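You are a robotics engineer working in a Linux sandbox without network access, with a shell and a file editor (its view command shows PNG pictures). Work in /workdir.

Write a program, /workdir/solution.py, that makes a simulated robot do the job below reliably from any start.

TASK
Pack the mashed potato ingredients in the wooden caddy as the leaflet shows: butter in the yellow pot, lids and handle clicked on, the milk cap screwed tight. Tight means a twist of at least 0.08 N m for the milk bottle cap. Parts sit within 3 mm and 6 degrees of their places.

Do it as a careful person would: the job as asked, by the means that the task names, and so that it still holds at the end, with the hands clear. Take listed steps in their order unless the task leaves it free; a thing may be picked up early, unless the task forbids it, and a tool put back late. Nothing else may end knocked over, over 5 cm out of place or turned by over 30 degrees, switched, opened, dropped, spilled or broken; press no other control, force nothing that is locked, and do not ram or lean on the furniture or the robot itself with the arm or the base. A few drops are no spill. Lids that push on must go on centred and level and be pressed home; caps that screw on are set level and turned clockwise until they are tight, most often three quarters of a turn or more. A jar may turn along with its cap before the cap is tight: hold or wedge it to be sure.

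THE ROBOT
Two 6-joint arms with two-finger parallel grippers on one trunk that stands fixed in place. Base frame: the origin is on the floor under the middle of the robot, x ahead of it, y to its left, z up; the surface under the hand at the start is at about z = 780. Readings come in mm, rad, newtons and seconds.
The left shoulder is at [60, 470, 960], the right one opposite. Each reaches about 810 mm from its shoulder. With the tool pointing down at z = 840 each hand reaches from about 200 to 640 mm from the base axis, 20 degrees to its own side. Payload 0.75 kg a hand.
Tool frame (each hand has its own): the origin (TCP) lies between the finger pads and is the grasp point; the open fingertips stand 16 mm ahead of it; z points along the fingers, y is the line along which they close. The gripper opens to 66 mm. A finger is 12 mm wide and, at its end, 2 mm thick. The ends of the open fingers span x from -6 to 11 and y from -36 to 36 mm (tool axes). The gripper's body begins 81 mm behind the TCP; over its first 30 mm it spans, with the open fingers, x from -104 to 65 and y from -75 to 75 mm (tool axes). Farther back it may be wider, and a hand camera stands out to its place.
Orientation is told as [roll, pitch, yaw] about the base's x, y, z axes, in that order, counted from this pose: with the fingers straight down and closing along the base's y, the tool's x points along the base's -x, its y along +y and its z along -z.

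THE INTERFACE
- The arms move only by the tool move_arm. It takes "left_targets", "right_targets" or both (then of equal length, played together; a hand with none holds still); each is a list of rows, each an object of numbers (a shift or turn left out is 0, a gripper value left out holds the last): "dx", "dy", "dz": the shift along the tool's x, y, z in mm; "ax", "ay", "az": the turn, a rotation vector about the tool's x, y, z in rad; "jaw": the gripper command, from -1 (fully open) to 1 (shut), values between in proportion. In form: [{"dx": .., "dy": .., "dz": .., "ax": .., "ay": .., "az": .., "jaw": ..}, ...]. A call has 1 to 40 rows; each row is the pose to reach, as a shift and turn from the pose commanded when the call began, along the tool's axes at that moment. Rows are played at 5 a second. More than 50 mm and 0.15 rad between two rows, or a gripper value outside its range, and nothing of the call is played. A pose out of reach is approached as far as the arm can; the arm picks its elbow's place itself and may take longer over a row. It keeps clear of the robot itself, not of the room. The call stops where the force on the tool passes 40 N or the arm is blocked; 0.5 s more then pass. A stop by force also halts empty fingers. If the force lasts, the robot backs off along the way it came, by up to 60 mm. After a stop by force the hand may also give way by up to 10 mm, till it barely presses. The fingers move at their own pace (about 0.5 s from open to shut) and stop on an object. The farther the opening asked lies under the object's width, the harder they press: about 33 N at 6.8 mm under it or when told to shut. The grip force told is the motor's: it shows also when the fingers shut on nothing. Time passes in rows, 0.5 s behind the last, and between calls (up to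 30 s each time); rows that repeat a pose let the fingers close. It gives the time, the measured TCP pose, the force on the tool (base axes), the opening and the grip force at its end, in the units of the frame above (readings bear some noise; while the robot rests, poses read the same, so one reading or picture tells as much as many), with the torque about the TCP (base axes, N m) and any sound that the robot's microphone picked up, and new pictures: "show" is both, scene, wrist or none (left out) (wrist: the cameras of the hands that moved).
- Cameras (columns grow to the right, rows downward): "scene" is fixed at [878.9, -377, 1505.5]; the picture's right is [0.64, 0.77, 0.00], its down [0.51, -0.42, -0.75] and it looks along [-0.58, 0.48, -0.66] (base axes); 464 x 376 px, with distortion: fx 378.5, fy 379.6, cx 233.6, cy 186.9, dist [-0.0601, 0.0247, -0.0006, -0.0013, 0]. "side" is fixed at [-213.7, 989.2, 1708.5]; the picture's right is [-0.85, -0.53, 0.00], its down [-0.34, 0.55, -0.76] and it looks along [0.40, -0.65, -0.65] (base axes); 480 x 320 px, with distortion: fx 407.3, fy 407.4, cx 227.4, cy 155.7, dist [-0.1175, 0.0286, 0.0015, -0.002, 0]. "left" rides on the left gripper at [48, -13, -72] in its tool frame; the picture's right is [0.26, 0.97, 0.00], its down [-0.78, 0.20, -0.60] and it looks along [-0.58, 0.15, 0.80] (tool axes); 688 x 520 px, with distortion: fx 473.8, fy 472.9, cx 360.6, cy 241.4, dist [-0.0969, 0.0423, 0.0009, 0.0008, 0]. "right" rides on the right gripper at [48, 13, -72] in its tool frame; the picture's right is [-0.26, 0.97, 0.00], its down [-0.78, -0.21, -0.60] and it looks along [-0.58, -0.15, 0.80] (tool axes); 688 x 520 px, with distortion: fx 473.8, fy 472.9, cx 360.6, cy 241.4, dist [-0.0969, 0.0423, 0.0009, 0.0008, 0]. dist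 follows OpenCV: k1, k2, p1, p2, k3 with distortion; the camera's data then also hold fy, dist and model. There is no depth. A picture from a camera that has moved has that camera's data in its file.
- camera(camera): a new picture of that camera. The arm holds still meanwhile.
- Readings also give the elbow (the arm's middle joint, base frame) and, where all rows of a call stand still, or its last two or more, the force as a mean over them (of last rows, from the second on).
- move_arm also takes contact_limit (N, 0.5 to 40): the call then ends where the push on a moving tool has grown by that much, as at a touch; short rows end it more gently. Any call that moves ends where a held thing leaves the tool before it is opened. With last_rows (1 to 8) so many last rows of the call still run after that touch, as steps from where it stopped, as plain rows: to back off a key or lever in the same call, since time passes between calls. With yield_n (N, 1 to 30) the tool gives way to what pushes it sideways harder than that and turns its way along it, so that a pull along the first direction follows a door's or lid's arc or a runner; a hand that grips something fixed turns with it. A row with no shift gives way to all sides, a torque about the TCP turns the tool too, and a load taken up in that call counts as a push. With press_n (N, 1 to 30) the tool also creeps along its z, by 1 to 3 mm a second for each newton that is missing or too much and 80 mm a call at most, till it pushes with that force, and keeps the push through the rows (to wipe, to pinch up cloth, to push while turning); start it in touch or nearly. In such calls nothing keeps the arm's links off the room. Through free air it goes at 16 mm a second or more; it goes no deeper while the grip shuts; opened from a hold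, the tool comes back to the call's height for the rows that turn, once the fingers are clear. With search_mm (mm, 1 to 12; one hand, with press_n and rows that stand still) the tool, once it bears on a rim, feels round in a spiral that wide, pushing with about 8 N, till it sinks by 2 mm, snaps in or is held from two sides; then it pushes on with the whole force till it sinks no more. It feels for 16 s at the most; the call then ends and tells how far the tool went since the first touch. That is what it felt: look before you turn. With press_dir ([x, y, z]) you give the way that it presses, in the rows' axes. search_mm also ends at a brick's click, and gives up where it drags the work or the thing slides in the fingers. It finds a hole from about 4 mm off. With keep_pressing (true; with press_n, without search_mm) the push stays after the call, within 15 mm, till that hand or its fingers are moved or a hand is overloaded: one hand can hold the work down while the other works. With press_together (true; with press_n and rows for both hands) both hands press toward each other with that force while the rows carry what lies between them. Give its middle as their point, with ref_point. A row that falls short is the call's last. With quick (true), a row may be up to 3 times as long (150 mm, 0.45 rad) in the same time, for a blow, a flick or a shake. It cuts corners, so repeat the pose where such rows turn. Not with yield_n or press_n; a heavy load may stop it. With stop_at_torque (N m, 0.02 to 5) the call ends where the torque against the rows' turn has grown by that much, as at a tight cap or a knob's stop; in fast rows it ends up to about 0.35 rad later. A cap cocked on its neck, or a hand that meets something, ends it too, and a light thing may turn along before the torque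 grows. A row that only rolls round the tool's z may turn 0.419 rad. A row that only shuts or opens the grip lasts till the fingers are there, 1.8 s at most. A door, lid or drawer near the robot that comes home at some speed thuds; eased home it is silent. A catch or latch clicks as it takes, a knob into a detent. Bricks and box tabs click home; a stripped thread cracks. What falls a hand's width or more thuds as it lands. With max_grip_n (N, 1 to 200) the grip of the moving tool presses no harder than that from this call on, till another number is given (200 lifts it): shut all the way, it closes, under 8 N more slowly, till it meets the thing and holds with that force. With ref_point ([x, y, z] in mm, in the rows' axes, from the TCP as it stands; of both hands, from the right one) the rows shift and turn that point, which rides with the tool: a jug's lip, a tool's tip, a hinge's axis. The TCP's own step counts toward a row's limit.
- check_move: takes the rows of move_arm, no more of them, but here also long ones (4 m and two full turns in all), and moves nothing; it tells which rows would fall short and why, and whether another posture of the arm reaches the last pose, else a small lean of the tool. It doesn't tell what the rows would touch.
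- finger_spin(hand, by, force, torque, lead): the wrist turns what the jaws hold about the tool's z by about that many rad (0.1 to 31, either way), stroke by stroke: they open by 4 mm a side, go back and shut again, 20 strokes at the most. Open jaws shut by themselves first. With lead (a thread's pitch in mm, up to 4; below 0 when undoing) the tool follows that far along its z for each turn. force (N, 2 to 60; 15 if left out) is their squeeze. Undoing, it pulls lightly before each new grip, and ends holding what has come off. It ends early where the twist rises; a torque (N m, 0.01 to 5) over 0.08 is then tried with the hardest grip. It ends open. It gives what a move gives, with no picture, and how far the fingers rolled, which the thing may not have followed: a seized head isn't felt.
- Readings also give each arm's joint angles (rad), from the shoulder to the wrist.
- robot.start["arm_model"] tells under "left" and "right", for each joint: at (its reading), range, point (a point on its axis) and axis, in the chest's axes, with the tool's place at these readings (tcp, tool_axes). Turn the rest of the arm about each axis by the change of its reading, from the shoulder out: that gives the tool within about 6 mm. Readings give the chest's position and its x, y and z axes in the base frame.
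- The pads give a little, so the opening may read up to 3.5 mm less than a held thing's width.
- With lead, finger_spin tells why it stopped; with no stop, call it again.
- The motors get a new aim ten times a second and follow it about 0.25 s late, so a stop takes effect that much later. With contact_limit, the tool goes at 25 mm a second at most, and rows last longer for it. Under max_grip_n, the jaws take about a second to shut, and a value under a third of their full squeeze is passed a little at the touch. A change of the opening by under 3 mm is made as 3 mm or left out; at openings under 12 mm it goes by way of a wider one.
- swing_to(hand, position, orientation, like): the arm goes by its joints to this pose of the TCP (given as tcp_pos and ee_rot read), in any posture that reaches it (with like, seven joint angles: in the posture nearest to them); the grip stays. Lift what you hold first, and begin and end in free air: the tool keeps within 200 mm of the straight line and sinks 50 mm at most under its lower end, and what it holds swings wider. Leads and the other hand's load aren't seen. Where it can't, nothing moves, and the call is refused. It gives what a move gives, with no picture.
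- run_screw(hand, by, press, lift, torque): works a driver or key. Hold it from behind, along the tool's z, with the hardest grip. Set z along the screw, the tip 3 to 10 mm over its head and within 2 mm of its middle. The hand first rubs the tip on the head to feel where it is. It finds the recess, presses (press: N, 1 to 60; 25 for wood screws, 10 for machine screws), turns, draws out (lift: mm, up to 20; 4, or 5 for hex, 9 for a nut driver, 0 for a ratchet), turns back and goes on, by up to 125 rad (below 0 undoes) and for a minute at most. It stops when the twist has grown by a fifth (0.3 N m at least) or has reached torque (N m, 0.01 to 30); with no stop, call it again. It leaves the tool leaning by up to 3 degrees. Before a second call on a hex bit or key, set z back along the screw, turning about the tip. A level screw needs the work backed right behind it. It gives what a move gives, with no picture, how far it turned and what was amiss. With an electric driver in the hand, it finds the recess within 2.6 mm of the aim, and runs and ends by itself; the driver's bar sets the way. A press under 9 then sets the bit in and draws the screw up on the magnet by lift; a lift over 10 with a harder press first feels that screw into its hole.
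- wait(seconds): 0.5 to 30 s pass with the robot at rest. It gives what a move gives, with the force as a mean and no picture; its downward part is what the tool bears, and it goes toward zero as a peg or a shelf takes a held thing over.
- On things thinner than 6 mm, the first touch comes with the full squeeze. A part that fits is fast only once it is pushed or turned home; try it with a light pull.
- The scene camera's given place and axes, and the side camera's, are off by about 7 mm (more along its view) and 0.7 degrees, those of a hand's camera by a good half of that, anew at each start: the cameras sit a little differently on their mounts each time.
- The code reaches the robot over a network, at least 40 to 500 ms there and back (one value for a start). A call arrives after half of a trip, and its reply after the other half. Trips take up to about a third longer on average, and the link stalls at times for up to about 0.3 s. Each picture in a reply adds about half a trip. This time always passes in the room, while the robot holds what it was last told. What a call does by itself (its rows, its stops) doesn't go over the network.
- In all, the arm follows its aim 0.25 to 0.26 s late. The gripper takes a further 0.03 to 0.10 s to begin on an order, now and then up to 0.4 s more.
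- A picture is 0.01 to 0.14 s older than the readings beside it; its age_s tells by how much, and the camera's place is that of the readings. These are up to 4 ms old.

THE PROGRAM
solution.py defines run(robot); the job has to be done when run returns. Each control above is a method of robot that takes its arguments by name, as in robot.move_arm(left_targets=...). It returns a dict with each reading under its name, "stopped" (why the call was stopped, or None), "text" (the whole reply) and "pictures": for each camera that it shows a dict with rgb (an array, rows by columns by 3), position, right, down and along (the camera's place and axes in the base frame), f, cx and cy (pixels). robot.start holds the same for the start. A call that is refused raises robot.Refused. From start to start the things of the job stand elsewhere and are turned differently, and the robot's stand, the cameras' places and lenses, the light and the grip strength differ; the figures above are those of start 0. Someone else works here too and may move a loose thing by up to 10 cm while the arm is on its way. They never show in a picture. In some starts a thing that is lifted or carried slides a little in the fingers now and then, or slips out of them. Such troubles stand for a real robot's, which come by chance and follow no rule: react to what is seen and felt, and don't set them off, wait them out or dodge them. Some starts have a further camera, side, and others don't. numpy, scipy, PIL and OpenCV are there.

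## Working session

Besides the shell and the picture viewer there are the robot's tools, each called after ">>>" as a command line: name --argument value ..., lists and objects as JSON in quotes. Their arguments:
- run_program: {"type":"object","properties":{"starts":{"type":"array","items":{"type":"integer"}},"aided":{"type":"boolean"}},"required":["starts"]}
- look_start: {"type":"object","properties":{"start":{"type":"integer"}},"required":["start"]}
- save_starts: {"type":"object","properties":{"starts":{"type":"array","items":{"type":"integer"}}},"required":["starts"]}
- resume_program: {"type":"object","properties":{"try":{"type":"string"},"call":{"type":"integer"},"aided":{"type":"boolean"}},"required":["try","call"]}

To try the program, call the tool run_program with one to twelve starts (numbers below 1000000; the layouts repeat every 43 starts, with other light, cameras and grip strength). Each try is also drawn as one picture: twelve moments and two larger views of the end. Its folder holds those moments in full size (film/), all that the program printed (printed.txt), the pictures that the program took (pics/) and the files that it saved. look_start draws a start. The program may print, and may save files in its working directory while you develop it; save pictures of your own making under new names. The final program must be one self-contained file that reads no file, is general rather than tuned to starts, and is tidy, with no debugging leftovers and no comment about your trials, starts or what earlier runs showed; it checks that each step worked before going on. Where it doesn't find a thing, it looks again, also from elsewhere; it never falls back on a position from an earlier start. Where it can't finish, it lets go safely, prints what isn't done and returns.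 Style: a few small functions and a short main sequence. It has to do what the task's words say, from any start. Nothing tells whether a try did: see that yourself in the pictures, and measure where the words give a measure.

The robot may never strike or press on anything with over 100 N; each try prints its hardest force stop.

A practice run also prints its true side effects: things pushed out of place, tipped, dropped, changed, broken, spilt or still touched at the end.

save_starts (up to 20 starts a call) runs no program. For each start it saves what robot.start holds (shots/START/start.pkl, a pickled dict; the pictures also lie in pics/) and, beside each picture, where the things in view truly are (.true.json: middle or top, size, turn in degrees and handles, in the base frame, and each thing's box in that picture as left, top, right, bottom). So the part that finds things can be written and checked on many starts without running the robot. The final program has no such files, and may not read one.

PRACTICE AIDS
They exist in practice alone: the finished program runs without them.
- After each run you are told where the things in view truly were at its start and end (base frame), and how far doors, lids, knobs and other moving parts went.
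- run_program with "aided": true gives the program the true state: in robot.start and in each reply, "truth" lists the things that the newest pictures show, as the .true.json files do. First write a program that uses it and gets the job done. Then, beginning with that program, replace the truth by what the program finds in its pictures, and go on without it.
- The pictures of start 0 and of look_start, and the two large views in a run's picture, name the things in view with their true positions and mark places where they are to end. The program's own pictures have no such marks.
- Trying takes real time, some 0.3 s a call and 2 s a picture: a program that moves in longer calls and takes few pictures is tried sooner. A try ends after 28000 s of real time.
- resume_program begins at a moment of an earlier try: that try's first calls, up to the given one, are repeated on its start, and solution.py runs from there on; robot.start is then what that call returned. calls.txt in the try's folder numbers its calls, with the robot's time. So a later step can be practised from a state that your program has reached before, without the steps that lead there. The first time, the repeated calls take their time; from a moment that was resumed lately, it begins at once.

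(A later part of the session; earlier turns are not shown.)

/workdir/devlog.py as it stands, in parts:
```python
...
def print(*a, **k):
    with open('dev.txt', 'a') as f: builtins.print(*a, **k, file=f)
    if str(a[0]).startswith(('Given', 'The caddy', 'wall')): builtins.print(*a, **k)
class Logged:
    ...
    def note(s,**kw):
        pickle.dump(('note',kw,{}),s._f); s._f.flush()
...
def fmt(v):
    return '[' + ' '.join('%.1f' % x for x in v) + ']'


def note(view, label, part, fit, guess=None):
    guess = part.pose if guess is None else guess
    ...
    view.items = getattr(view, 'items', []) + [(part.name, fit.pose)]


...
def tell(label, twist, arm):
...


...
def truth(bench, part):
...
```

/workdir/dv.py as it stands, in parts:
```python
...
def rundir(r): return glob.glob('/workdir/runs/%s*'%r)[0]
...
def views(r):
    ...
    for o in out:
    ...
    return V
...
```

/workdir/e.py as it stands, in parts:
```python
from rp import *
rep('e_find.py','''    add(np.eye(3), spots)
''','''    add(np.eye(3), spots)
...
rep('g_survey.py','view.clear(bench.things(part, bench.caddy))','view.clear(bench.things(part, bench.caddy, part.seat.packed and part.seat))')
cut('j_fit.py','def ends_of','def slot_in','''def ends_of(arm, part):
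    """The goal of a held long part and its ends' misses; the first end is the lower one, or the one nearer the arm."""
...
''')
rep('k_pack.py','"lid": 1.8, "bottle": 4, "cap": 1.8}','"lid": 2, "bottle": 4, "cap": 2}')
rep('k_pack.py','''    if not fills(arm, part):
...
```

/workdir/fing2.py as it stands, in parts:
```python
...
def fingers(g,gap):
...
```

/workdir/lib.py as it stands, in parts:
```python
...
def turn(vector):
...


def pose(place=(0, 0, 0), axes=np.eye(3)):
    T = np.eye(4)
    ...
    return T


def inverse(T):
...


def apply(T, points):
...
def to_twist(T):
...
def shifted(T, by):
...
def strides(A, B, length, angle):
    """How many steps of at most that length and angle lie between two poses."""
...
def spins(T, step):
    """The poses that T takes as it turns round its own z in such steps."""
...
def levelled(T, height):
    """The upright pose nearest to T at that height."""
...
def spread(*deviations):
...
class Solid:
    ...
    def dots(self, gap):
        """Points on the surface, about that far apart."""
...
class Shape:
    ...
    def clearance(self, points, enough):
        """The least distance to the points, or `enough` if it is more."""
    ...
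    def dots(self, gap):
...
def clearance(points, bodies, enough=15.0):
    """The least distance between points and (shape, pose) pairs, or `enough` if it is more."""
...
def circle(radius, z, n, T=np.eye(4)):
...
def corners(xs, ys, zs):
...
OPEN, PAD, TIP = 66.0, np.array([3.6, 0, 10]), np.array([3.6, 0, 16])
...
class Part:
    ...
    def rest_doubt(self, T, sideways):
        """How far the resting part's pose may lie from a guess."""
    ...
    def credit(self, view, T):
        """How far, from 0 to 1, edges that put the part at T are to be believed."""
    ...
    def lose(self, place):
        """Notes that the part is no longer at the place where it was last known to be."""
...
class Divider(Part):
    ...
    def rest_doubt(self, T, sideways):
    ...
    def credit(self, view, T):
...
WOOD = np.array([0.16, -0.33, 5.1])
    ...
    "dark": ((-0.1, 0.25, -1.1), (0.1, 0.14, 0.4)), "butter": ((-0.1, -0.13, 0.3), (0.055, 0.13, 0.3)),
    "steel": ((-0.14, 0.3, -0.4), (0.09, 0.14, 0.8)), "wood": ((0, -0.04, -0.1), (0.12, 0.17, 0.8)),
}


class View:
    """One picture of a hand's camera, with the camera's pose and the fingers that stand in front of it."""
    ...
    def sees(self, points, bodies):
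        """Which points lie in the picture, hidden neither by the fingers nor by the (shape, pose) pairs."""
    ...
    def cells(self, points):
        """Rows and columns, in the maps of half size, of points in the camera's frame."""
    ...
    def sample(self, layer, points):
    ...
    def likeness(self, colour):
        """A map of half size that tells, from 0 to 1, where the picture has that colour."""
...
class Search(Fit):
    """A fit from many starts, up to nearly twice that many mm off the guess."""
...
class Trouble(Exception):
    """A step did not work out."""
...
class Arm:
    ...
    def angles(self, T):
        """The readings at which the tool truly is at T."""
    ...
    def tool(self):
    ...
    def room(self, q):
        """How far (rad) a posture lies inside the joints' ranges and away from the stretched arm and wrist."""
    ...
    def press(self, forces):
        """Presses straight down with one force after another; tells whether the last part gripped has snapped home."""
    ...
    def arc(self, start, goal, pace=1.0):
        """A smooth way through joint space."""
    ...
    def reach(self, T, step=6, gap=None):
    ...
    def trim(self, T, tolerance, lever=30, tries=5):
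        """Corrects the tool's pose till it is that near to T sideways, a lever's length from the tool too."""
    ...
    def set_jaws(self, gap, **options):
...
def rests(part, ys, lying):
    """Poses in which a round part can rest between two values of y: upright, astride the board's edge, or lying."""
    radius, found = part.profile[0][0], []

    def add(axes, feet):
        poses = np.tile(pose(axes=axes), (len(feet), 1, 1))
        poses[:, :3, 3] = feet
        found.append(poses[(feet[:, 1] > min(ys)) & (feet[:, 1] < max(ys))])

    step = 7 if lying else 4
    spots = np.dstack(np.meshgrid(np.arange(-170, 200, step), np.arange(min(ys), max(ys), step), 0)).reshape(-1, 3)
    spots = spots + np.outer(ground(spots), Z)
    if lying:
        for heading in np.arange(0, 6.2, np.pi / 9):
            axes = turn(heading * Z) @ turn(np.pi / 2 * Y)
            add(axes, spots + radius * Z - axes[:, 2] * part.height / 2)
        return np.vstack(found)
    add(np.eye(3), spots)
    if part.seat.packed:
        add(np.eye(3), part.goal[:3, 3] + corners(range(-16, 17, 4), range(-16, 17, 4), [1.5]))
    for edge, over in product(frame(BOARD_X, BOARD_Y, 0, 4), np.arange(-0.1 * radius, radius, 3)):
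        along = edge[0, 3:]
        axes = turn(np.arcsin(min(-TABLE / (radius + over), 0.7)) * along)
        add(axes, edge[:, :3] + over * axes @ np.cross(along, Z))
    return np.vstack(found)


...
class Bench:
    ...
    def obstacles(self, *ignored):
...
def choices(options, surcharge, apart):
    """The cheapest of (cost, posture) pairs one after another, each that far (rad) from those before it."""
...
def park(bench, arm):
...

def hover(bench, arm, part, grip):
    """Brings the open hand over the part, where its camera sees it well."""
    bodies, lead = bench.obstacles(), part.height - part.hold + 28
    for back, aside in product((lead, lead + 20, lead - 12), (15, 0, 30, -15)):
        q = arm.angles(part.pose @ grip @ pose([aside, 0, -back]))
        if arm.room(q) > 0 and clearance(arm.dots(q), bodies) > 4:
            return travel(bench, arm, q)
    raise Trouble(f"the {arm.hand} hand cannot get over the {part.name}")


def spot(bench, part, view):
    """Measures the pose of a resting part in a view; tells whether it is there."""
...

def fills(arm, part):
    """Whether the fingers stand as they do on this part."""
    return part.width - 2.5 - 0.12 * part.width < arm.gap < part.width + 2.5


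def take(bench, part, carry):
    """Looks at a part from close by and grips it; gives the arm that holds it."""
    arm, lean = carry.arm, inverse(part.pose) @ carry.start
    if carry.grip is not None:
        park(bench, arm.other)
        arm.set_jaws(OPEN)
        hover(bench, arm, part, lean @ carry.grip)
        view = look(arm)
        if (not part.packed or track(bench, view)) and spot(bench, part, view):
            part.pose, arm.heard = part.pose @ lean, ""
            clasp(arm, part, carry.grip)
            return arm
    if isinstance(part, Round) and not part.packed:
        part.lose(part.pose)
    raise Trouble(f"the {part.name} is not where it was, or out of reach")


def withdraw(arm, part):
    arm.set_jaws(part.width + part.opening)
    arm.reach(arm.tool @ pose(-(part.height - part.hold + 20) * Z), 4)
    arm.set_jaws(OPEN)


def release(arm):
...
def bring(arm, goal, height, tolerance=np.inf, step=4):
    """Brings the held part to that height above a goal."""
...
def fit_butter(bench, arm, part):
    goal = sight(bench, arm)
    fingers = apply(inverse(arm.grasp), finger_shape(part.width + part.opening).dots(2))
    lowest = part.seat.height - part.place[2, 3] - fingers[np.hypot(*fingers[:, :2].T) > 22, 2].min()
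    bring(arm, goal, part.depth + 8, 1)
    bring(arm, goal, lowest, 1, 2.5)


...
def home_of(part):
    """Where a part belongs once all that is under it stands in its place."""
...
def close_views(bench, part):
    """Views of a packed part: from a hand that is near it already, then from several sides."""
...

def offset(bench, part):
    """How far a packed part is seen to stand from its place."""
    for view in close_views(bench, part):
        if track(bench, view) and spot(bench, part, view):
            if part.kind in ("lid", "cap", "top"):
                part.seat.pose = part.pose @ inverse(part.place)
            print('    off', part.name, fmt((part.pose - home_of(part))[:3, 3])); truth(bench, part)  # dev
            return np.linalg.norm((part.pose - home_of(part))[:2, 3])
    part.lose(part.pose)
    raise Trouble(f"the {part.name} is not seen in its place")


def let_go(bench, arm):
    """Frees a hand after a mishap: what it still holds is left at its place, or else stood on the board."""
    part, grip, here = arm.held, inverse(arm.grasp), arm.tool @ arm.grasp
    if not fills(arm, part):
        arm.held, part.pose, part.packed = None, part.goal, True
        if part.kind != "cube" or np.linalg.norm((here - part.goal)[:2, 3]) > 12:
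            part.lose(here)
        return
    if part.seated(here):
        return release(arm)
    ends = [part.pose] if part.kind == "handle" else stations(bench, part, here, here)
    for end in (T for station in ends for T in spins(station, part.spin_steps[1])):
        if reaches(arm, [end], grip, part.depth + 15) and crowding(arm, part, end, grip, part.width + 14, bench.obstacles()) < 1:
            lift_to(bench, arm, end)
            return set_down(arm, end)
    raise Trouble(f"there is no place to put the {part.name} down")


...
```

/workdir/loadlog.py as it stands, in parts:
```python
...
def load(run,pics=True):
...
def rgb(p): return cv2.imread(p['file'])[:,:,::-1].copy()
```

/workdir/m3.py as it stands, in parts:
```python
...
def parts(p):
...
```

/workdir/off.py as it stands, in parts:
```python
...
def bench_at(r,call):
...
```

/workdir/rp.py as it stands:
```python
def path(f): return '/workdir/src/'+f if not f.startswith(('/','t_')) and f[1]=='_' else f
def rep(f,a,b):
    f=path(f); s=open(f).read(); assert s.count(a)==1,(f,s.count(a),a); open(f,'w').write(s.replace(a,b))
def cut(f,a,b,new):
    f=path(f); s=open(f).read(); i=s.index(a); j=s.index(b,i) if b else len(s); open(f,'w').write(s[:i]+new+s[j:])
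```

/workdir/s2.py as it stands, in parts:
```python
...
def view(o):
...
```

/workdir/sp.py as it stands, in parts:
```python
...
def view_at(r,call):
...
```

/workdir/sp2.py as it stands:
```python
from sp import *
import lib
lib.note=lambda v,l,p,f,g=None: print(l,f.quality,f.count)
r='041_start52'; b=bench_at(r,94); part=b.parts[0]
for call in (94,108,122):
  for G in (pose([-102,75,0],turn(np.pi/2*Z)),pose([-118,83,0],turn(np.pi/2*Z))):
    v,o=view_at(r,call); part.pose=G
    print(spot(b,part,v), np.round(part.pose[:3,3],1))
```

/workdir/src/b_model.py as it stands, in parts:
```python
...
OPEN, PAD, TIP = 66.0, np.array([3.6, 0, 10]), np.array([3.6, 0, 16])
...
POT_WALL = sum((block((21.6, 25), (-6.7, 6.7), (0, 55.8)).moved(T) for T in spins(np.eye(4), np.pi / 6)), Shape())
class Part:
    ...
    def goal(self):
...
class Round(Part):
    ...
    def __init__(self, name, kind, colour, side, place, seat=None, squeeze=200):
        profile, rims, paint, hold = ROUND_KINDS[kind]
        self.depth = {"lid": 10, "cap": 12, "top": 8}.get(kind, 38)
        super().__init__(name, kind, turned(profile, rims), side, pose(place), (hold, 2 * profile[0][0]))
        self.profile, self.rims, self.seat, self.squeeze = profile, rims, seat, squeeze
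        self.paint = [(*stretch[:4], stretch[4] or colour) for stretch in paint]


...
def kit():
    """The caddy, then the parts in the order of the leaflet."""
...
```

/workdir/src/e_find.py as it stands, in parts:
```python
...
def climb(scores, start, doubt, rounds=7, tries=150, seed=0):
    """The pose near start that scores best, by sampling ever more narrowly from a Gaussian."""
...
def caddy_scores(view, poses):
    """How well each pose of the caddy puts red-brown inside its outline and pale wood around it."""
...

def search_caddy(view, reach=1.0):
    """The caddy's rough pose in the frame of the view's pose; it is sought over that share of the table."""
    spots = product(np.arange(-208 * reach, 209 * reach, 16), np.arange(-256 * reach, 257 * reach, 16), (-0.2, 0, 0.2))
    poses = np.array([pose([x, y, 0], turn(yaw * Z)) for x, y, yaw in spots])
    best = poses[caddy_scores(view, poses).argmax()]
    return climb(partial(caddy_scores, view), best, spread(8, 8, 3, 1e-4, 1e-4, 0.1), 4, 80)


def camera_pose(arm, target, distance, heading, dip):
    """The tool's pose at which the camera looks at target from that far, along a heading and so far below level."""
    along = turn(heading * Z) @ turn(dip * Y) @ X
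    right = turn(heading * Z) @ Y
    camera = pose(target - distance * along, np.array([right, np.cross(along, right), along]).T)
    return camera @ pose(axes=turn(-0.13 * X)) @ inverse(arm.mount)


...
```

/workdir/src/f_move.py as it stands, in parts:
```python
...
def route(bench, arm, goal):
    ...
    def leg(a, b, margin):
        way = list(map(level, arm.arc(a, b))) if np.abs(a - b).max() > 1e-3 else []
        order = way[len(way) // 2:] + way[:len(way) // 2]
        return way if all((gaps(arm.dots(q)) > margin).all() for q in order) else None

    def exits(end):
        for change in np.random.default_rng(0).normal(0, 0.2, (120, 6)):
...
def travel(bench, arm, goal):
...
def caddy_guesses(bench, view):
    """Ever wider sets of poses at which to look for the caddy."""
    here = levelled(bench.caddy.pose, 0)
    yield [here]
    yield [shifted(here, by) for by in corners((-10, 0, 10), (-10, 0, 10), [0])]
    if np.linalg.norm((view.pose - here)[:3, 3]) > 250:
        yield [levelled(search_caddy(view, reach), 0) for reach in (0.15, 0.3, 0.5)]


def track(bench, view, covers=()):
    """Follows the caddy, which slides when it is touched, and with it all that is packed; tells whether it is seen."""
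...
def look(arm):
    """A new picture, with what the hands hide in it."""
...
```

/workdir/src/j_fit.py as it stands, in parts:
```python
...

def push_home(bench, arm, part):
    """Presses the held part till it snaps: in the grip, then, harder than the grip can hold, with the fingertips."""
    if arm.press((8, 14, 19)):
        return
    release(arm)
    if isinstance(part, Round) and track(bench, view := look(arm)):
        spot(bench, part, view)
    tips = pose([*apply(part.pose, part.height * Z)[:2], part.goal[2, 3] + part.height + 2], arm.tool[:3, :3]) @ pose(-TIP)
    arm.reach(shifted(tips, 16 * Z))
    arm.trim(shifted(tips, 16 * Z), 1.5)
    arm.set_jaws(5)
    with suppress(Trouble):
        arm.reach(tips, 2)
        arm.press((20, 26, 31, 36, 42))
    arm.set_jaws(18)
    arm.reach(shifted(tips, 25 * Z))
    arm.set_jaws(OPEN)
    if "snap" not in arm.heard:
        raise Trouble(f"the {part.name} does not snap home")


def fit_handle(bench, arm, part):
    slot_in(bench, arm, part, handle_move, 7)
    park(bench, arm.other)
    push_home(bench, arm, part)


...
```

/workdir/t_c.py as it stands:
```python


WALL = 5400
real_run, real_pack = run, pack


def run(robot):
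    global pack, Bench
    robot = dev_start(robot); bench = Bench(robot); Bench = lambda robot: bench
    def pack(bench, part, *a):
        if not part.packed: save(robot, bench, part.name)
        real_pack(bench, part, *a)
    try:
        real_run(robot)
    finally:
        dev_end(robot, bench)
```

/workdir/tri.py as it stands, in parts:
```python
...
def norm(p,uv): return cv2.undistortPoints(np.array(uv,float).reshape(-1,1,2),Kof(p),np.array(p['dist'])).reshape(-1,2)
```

```bash
cd /workdir && python3 - <<'EOF'
from rp import *
cut('e_find.py','def search_caddy(','def camera_pose(','''def search_caddy(view, reach=1.0, lids=()):
    """The caddy's rough pose in the frame of the view's pose; it is sought over that share of the table, also by its lids."""
    def scores(poses):
        own, total = inverse(view.pose) @ poses, caddy_scores(view, poses)
        for lid, point in product(lids, circle(20, 12, 3)[:, :3]):
            place = apply(lid.seat.place @ lid.place, point)
            total = total + view.sample(view.likeness(lid.colour), own[:, :3, :3] @ place + own[:, :3, 3]) / 12
        return total

    spots = product(np.arange(-208 * reach, 209 * reach, 16), np.arange(-256 * reach, 257 * reach, 16), (-0.2, 0, 0.2))
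    poses = np.array([pose([x, y, 0], turn(yaw * Z)) for x, y, yaw in spots])
    return climb(scores, poses[scores(poses).argmax()], spread(8, 8, 3, 1e-4, 1e-4, 0.1), 4, 80)


''')
rep('b_model.py','''        self.profile, self.rims, self.seat, self.squeeze = profile, rims, seat, squeeze
''','''        self.profile, self.rims, self.colour, self.seat, self.squeeze = profile, rims, colour, seat, squeeze
''')
rep('f_move.py','''        yield [levelled(search_caddy(view, reach), 0) for reach in (0.15, 0.3, 0.5)]
''','''        lids = [part for part in bench.parts if part.packed and part.kind == "lid"]
        yield [levelled(search_caddy(view, reach, lids), 0) for reach in (0.15, 0.3, 0.5)]
''')
cut('j_fit.py','def push_home(','def fit_handle(','''def fingertip_pose(arm, point):
    """A pose near the tool's with both fingertips on a point at one height; the flank of a finger would get caught."""
    poses = [pose(point, T[:3, :3]) @ pose(-TIP) for T in spins(arm.tool, np.pi / 24)]
    return min(poses, key=lambda T: 10 * max(abs(T[2, 1]), 0.1) + strides(arm.tool, T, np.inf, 1) - 50 * min(arm.room(arm.angles(T)), 0))


def push_home(bench, arm, part):
    """Presses the held part till it snaps: in the grip, then, harder than the grip can hold, with the fingertips."""
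    if arm.press([force for force in (8, 14, 19, 23, 27, 31) if force * np.sqrt(1 - arm.tool[2, 1] ** 2) < 20]):
        return
    release(arm)
    if isinstance(part, Round) and track(bench, view := look(arm)):
        spot(bench, part, view)
    tips = fingertip_pose(arm, [*apply(part.pose, part.height * Z)[:2], part.goal[2, 3] + part.height + 2])
    above = shifted(tips, 18 * Z)
    travel(bench, arm, arm.angles(above))
    arm.trim(above, 1.5)
    arm.set_jaws(5)
    with suppress(Trouble):
        arm.reach(tips, 2)
        arm.press((20, 26, 31, 36, 42))
    arm.reach(shifted(tips, 25 * Z))
    arm.set_jaws(OPEN)
    if "snap" not in arm.heard:
        raise Trouble(f"the {part.name} does not snap home")


''')
rep('f_move.py','''        way = list(map(level, arm.arc(a, b))) if np.abs(a - b).max() > 1e-3 else []
        order = way[len(way) // 2:] + way[:len(way) // 2]
        return way if all((gaps(arm.dots(q)) > margin).all() for q in order) else None
''','''        way = list(map(level, arm.arc(a, b))) if np.abs(a - b).max() > 1e-3 else []
        halfway = [(p + q) / 2 for p, q in zip([a] + way, way)] if np.min(margin) < 15 else []
        order = way[len(way) // 2:] + way[:len(way) // 2] + halfway
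        return way if all((gaps(arm.dots(q)) > margin).all() for q in order) else None
''')
EOF
cat > cb.py <<'EOF'
from dv import *
import sys, lib, re
def one(r):
    d=rundir(r); out,_=pickle.load(open(d+'/views.pkl','rb')); L=loadlog.load(d); K={p.name:p for p in kit()}
    ck={re.findall(r'ck_(.*)_(\d+)',f)[0][0]:int(re.findall(r'ck_(.*)_(\d+)',f)[0][1]) for f in glob.glob(d+'/ck_*')}
    for o in out:
        its=dict(o['items'])
        if o['held'] or 'caddy' not in its or not ck['yellow_pot']<o['call']<ck.get('yellow_lid',ck['butter']+30): continue
        if 'yellow pot' not in its and 'butter' not in its: continue
        p=L[o['call']][2]['pictures'][o['hand']]; p['rgb']=loadlog.rgb(p)
        v=View(p,o['mount'],o['gap']); v.pose=o['pose']; P=its['caddy']@K['yellow pot'].place
        pts=apply(P,corners(range(-10,11,4),range(-10,11,4),[41])); pts=pts[v.sees(pts,[(POT_WALL,P)])]
        own=apply(inverse(v.pose),pts); t=v.tints[v.cells(own)]-WOOD
        print(r,o['call'],'butter' if 'butter' in its else 'EMPTY ',len(pts),np.round(np.median(t,0),2),np.round(v.sample(v.likeness('butter'),own).mean(),2))
        p.pop('rgb')
for r in ['041_start%d'%s for s in (46,56,1,4,15,21,22,27)]+['042_start%d'%s for s in (95,2,5,7,8,10,12,17)]: one(r)
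EOF
./build.sh t_c.py; python3 cb.py | sort -k3,3 -s
```

```text
2062 solution.py
041_start46 274 EMPTY  15 [-0.2   0.33 -0.36] 0.0
041_start56 267 EMPTY  0 [nan nan nan] nan
041_start1 242 EMPTY  35 [-0.1   0.24 -1.11] 0.0
041_start4 230 EMPTY  33 [-0.13  0.23 -1.38] 0.0
041_start15 222 EMPTY  36 [-0.08  0.21 -0.83] 0.0
041_start21 246 EMPTY  36 [-0.1   0.23 -0.72] 0.0
041_start22 248 EMPTY  36 [-0.12  0.21 -1.08] 0.0
041_start27 298 EMPTY  36 [-0.13  0.22 -1.01] 0.0
042_start95 285 EMPTY  33 [-0.11  0.25 -1.25] 0.0
042_start2 249 EMPTY  36 [-0.08  0.24 -0.72] 0.0
042_start5 221 EMPTY  31 [-0.11  0.27 -0.81] 0.0
042_start7 243 EMPTY  36 [-0.08  0.22 -0.6 ] 0.0
042_start8 256 EMPTY  35 [-0.15  0.22 -1.08] 0.0
042_start10 233 EMPTY  36 [-0.16  0.28 -0.83] 0.0
042_start12 257 EMPTY  36 [-0.1   0.22 -1.1 ] 0.0
042_start17 232 EMPTY  35 [-0.12  0.24 -1.16] 0.0
numpy/_core/fromnumeric.py:3860: RuntimeWarning: Mean of empty slice.
  return _methods._mean(a, axis=axis, dtype=dtype,
numpy/_core/_methods.py:136: RuntimeWarning: invalid value encountered in divide
  ret = um.true_divide(
/workdir/cb.py:14: RuntimeWarning: Mean of empty slice.
  print(r,o['call'],'butter' if 'butter' in its else 'EMPTY ',len(pts),np.round(np.median(t,0),2),np.round(v.sample(v.likeness('butter'),own).mean(),2))
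numpy/_core/_methods.py:144: RuntimeWarning: invalid value encountered in scalar divide
  ret = ret.dtype.type(ret / rcount)
```

```bash
cd /workdir && sed -i "s/<o\['call'\]<ck/<o['call']<=ck/" cb.py && python3 cb.py 2>/dev/null | grep butter
```

```text
041_start46 368 butter 36 [-0.12 -0.12 -0.3 ] 0.3
041_start56 371 butter 35 [-0.05 -0.17  0.  ] 0.29
041_start1 324 butter 35 [-0.05 -0.17 -0.67] 0.15
041_start4 297 butter 33 [-0.1  -0.15 -0.38] 0.17
041_start15 296 butter 36 [-0.04 -0.2  -0.08] 0.27
041_start21 324 butter 36 [-0.01 -0.23 -0.74] 0.01
041_start22 325 butter 36 [-0.06 -0.2  -0.78] 0.08
041_start27 384 butter 36 [-0.11 -0.15 -0.02] 0.43
042_start95 366 butter 35 [-0.   -0.23 -0.83] 0.0
042_start2 337 butter 36 [-0.   -0.21 -0.64] 0.0
042_start5 340 butter 30 [-0.04 -0.12 -0.72] 0.04
042_start7 331 butter 36 [ 0.   -0.21 -0.4 ] 0.07
042_start8 343 butter 36 [-0.08 -0.21 -0.66] 0.1
042_start10 309 butter 36 [-0.08 -0.15 -0.43] 0.19
042_start12 340 butter 36 [-0.03 -0.22 -0.56] 0.01
042_start17 305 butter 33 [-0.01 -0.23 -1.12] 0.0
```

```bash
cd /workdir && python3 - <<'EOF'
from rp import *
cut('i_carry.py','def hover(','def fills(','''def hovers(bench, arm, part, grip):
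    """Postures over the part from which the open hand's camera sees it well."""
    bodies, lead = bench.obstacles(), part.height - part.hold + 28
    options = [(abs(x) / 40 + abs(y) / 30 + abs(z) / 20, arm.angles(part.pose @ grip @ pose([15 + x, y, z - lead])))
               for x, y, z in corners((0, -15, 15, -30), (0, -20, 20), (0, -20, 12))]
    return choices(options, lambda q: 0 if arm.room(q) > 0 and clearance(arm.dots(q), bodies) > 4 else np.inf, 0.06)


def spot(bench, part, view):
    """Measures the pose of a resting part in a view; tells whether it is there."""
    doubt = part.rest_doubt(part.pose, 3) + spread(0, 0, 0.5 if part.packed else 1.5, 0, 0, 0)

    def search(guess):
        fit = Search(part.shape, guess, doubt, [view], bench.obstacles(part))
        agreement = np.exp(-np.sum((fit.pose - part.pose)[:2, 3] ** 2) / 32)
        return fit.quality * part.credit(view, fit.pose) + 0.15 * agreement - 3 / max(fit.count - 10, 1), fit

    merit, fit = search(part.pose)
    if merit < 0.7:
        merit, fit = max([(merit, fit), *map(search, part.pose @ part.strays)], key=first)
    note(view, 'spot', part, fit)  # dev
    if merit > 0.51:
        part.pose = fit.pose
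    return merit > 0.51


def clasp(arm, part, grip):
    """Closes the hand on a part whose pose has just been measured; tells whether it holds the part."""
    tool = part.pose @ grip
    before = tool @ pose(-(part.height - part.hold + 12) * Z)
    arm.reach(before, gap=part.width + 14)
    arm.trim(before, 1.5)
    arm.reach(tool, 4)
    arm.trim(tool, 1.2)
    arm.set_jaws(0, max_grip_n=part.squeeze)
    tell('grip', to_twist(inverse(tool) @ arm.tool), arm)  # dev
    if not fills(arm, part):
        withdraw(arm, part)
        part.missed.append(part.pose[:3, 3])
        return False
    grasp = inverse(arm.tool) @ part.pose
    centre = apply(grasp, apply(grip, PAD))
    square = np.cross(grasp[:3, :3] @ grip[:3, 1], Y) * (part.kind in ("divider", "cube"))
    arm.held, arm.grasp = part, pose(centre * [1, 0, 1], turn(square)) @ pose(-centre) @ grasp
    return True


''')
cut('i_carry.py','def take(','def withdraw(','''def take(bench, part, carry):
    """Looks at a part from close by and grips it; gives the arm that holds it."""
    arm, lean = carry.arm, inverse(part.pose) @ carry.start
    park(bench, arm.other)
    arm.set_jaws(OPEN)
    for q in islice(hovers(bench, arm, part, lean @ carry.grip), 2) if carry.cost < np.inf else ():
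        travel(bench, arm, q)
        view = look(arm)
        if (not part.packed or track(bench, view)) and spot(bench, part, view):
            part.pose, arm.heard = part.pose @ lean, ""
            if clasp(arm, part, carry.grip):
                return arm
            part.pose = part.pose @ inverse(lean)
    if isinstance(part, Round) and not part.packed:
        part.lose(part.pose)
    raise Trouble(f"the {part.name} is not where it was, or out of reach")


''')
rep('j_fit.py','''fingers[np.hypot(*fingers[:, :2].T) > 22, 2].min()''','''fingers[np.hypot(*fingers[:, :2].T) > 18.5, 2].min()''')
rep('j_fit.py','''    bring(arm, goal, part.depth + 8, 1)
    bring(arm, goal, lowest, 1, 2.5)
''','''    bring(arm, goal, part.depth + 8, 1)
    bring(arm, goal, min(lowest, 25), 1.5, 2.5)
''')
rep('c_view.py','''"wood": ((0, -0.04, -0.1), (0.12, 0.17, 0.8)),
''','''"wood": ((0, -0.04, -0.1), (0.12, 0.17, 0.8)),
    "shaded butter": ((-0.05, -0.18, -0.5), (0.1, 0.14, 1)),
''')
rep('e_find.py','''    if part.seat.packed:
''','''    if part.seat.packed and part.kind != "cube":
''')
cut('k_pack.py','def offset(','def let_go(','''def buttered(view, pot):
    """Whether butter shows in the pot's mouth."""
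    points = apply(pot.pose, corners(range(-10, 11, 4), range(-10, 11, 4), [41]))
    points = points[view.sees(points, [(POT_WALL, pot.pose)])]
    return view.sample(view.likeness("shaded butter"), apply(inverse(view.pose), points)).sum() > 2 + 0.2 * len(points)


def offset(bench, part):
    """How far a packed part is seen to stand from its place; the butter only has to be in its pot."""
    for view in filter(partial(track, bench), close_views(bench, part)):
        if part.kind == "cube":
            print('    buttered', buttered(view, part.seat)); truth(bench, part); truth(bench, part.seat)  # dev
            if spot(bench, part.seat, view) and buttered(view, part.seat):
                return 0
        elif spot(bench, part, view):
            if part.seat is not bench.caddy:
                part.seat.pose = part.pose @ inverse(part.place)
            print('    off', part.name, fmt((part.pose - home_of(part))[:3, 3])); truth(bench, part)  # dev
            return np.linalg.norm((part.pose - home_of(part))[:2, 3])
    part.lose(part.pose)
    raise Trouble(f"the {part.name} is not seen in its place")


''')
rep('k_pack.py','''np.linalg.norm((here - part.goal)[:2, 3]) > 12:''','''np.linalg.norm((here - part.goal)[:2, 3]) > 30:''')
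EOF
grep -n "hover\|\.found" src/*.py; ./build.sh t_c.py; python3 sp2.py; cat > sp3.py <<'EOF'
from sp import *
import lib,re
lib.note=lambda v,l,p,f,g=None: print(l,p.name,'%.2f'%f.quality,f.count,end=' ')
b=bench_at('042_start10',508); part=[p for p in b.parts if p.name=='salt'][0]
v,o=view_at('042_start10',508); print(spot(b,part,v),np.round(part.pose[:3,3],1))
for r in ['041_start%d'%s for s in (46,56,1,4,15,21,22,27)]+['042_start%d'%s for s in (95,2,5,7,8,10,12,17)]:
    d=rundir(r); ck={re.findall(r'ck_(.*)_(\d+)',f)[0][0]:int(re.findall(r'ck_(.*)_(\d+)',f)[0][1]) for f in glob.glob(d+'/ck_*')}
    for call in (ck['green_pot'],ck['yellow_lid']):
        b=bench_at(r,call); pot=b.parts[3]; v,o=view_at(r,call)
        print(r,call,spot(b,pot,v),buttered(v,pot),end=' | ')
    print()
EOF
python3 sp3.py
```

```text
src/c_view.py:201:        self.found = self.quality > 0.5 and self.count > 15
src/i_carry.py:5:def hovers(bench, arm, part, grip):
src/i_carry.py:62:    for q in islice(hovers(bench, arm, part, lean @ carry.grip), 2) if carry.cost < np.inf else ():
src/i_carry.py:116:        fits += [(fit.quality - 0.01 * scale, fit.pose)] * int(fit.found)
src/i_carry.py:117:        if fit.found and fit.quality > 0.7:
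2073 solution.py
spot 0.5845121995613501 190
True [-103.6   75.    -0.6]
spot 0.673746461447575 191
True [-113.4   76.3   -0.1]
spot 0.7200352793867327 157
True [-103.7   74.4   -1.3]
spot 0.716898054473551 157
True [-103.8   74.7   -1.1]
spot 0.7297026118996355 157
True [-103.6   74.4   -1.3]
spot 0.7296537153838722 157
True [-103.7   74.6   -1.1]
spot salt 0.43 104 True [ -18.1 -466.3  -11.5]
spot yellow pot 0.69 123 041_start46 274 True False | spot yellow pot 0.89 166 041_start46 368 True True | 
spot yellow pot 0.59 126 041_start56 267 True False | spot yellow pot 0.89 153 041_start56 371 True True | 
spot yellow pot 0.85 155 041_start1 242 True False | spot yellow pot 0.77 132 041_start1 324 True True | 
spot yellow pot 0.79 144 041_start4 230 True False | spot yellow pot 0.70 138 041_start4 297 True True | 
spot yellow pot 0.82 165 041_start15 222 True False | spot yellow pot 0.86 158 041_start15 296 True True | 
spot yellow pot 0.82 150 041_start21 246 True False | spot yellow pot 0.86 148 041_start21 324 True True | 
spot yellow pot 0.84 164 041_start22 248 True False | spot yellow pot 0.85 158 041_start22 325 True True | 
spot yellow pot 0.86 176 041_start27 298 True False | spot yellow pot 0.85 176 041_start27 384 True True | 
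spot yellow pot 0.79 145 042_start95 285 True False | spot yellow pot 0.78 133 042_start95 366 True True | 
spot yellow pot 0.87 173 042_start2 249 True False | spot yellow pot 0.89 173 042_start2 337 True True | 
spot yellow pot 0.75 156 042_start5 221 True False | spot yellow pot 0.73 159 042_start5 340 True True | 
spot yellow pot 0.87 161 042_start7 243 True False | spot yellow pot 0.89 156 042_start7 331 True True | 
spot yellow pot 0.78 168 042_start8 256 True False | spot yellow pot 0.77 155 042_start8 343 True True | 
spot yellow pot 0.80 164 042_start10 233 True False | spot yellow pot 0.87 155 042_start10 309 True True | 
spot yellow pot 0.89 157 042_start12 257 True False | spot yellow pot 0.89 145 042_start12 340 True True | 
spot yellow pot 0.82 153 042_start17 232 True False | spot yellow pot 0.80 149 042_start17 305 True True | 
```

```bash
cd /workdir && for s in 95 2 5 7 8 12; do echo "== $s"; grep -E "Trying|False" runs/042_start$s/dev.txt | cut -c1-150; grep -c ends runs/042_start$s/dev.txt; grep -E "off " runs/042_start$s/dev.txt | awk '{gsub(/[\[\]]/,""); n=NF; d=sqrt($(n-2)^2+$(n-1)^2); if (d>1.9 && $2!="butter") printf "%s %s %.1f; ", $2,$3,d} END{print ""}'; grep stroke runs/042_start$s/dev.txt | awk '{printf "%s ", $6} END{print ""}';  grep press runs/042_start$s/dev.txt | grep snap| awk '{printf "%s ", $2} END{print ""}'; done
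```

```text
== 95
long divider right False cost 4.79 tilt 35 t218 call 64
left short divider right False cost 1.10 tilt 30 t434 call 136
20
milk cap 2.0; 
0.14 0.06 0.10 0.12 0.10 0.08 0.17 0.24 
19 19 14 14 20 14 8 
== 2
left short divider right False cost 0.17 tilt 5 t339 call 105
Trying again: the green pot is not where it was, or out of reach
18
blue pot 2.0; yellow lid 4.7; yellow lid 2.1; green lid 1.9; 
0.01 0.05 0.06 0.01 0.07 0.02 0.13 0.14 
14 14 19 8 14 8 
== 5
Trying again: the left hand was stopped: stopped in row 8 (left hand): the held thing left the tool; the commanded pose is now the measured one
Trying again: the blue pot is not where it was, or out of reach
18
blue pot 2.4; milk cap 2.3; blue lid 2.0; 
0.03 0.03 0.04 0.15 0.09 0.16 0.19 
14 14 8 14 26 14 14 
== 7
19
milk cap 2.5; milk cap 3.0; 
0.01 -0.06 -0.06 -0.08 -0.07 0.08 0.12 -0.02 0.07 0.08 0.24 0.15 
8 19 14 14 14 20 26 
== 8
left short divider right False cost 0.21 tilt 5 t341 call 106
18
green pot 1.9; milk cap 2.0; milk cap 2.0; 
0.11 0.04 0.09 0.14 0.08 0.09 0.14 0.21 
14 14 19 14 20 20 14 
== 12
Trying again: the yellow pot is not where it was, or out of reach
20
purple lid 2.1; 
-0.02 -0.02 0.04 0.22 0.17 
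14 19 14 19 14 8 19 
```

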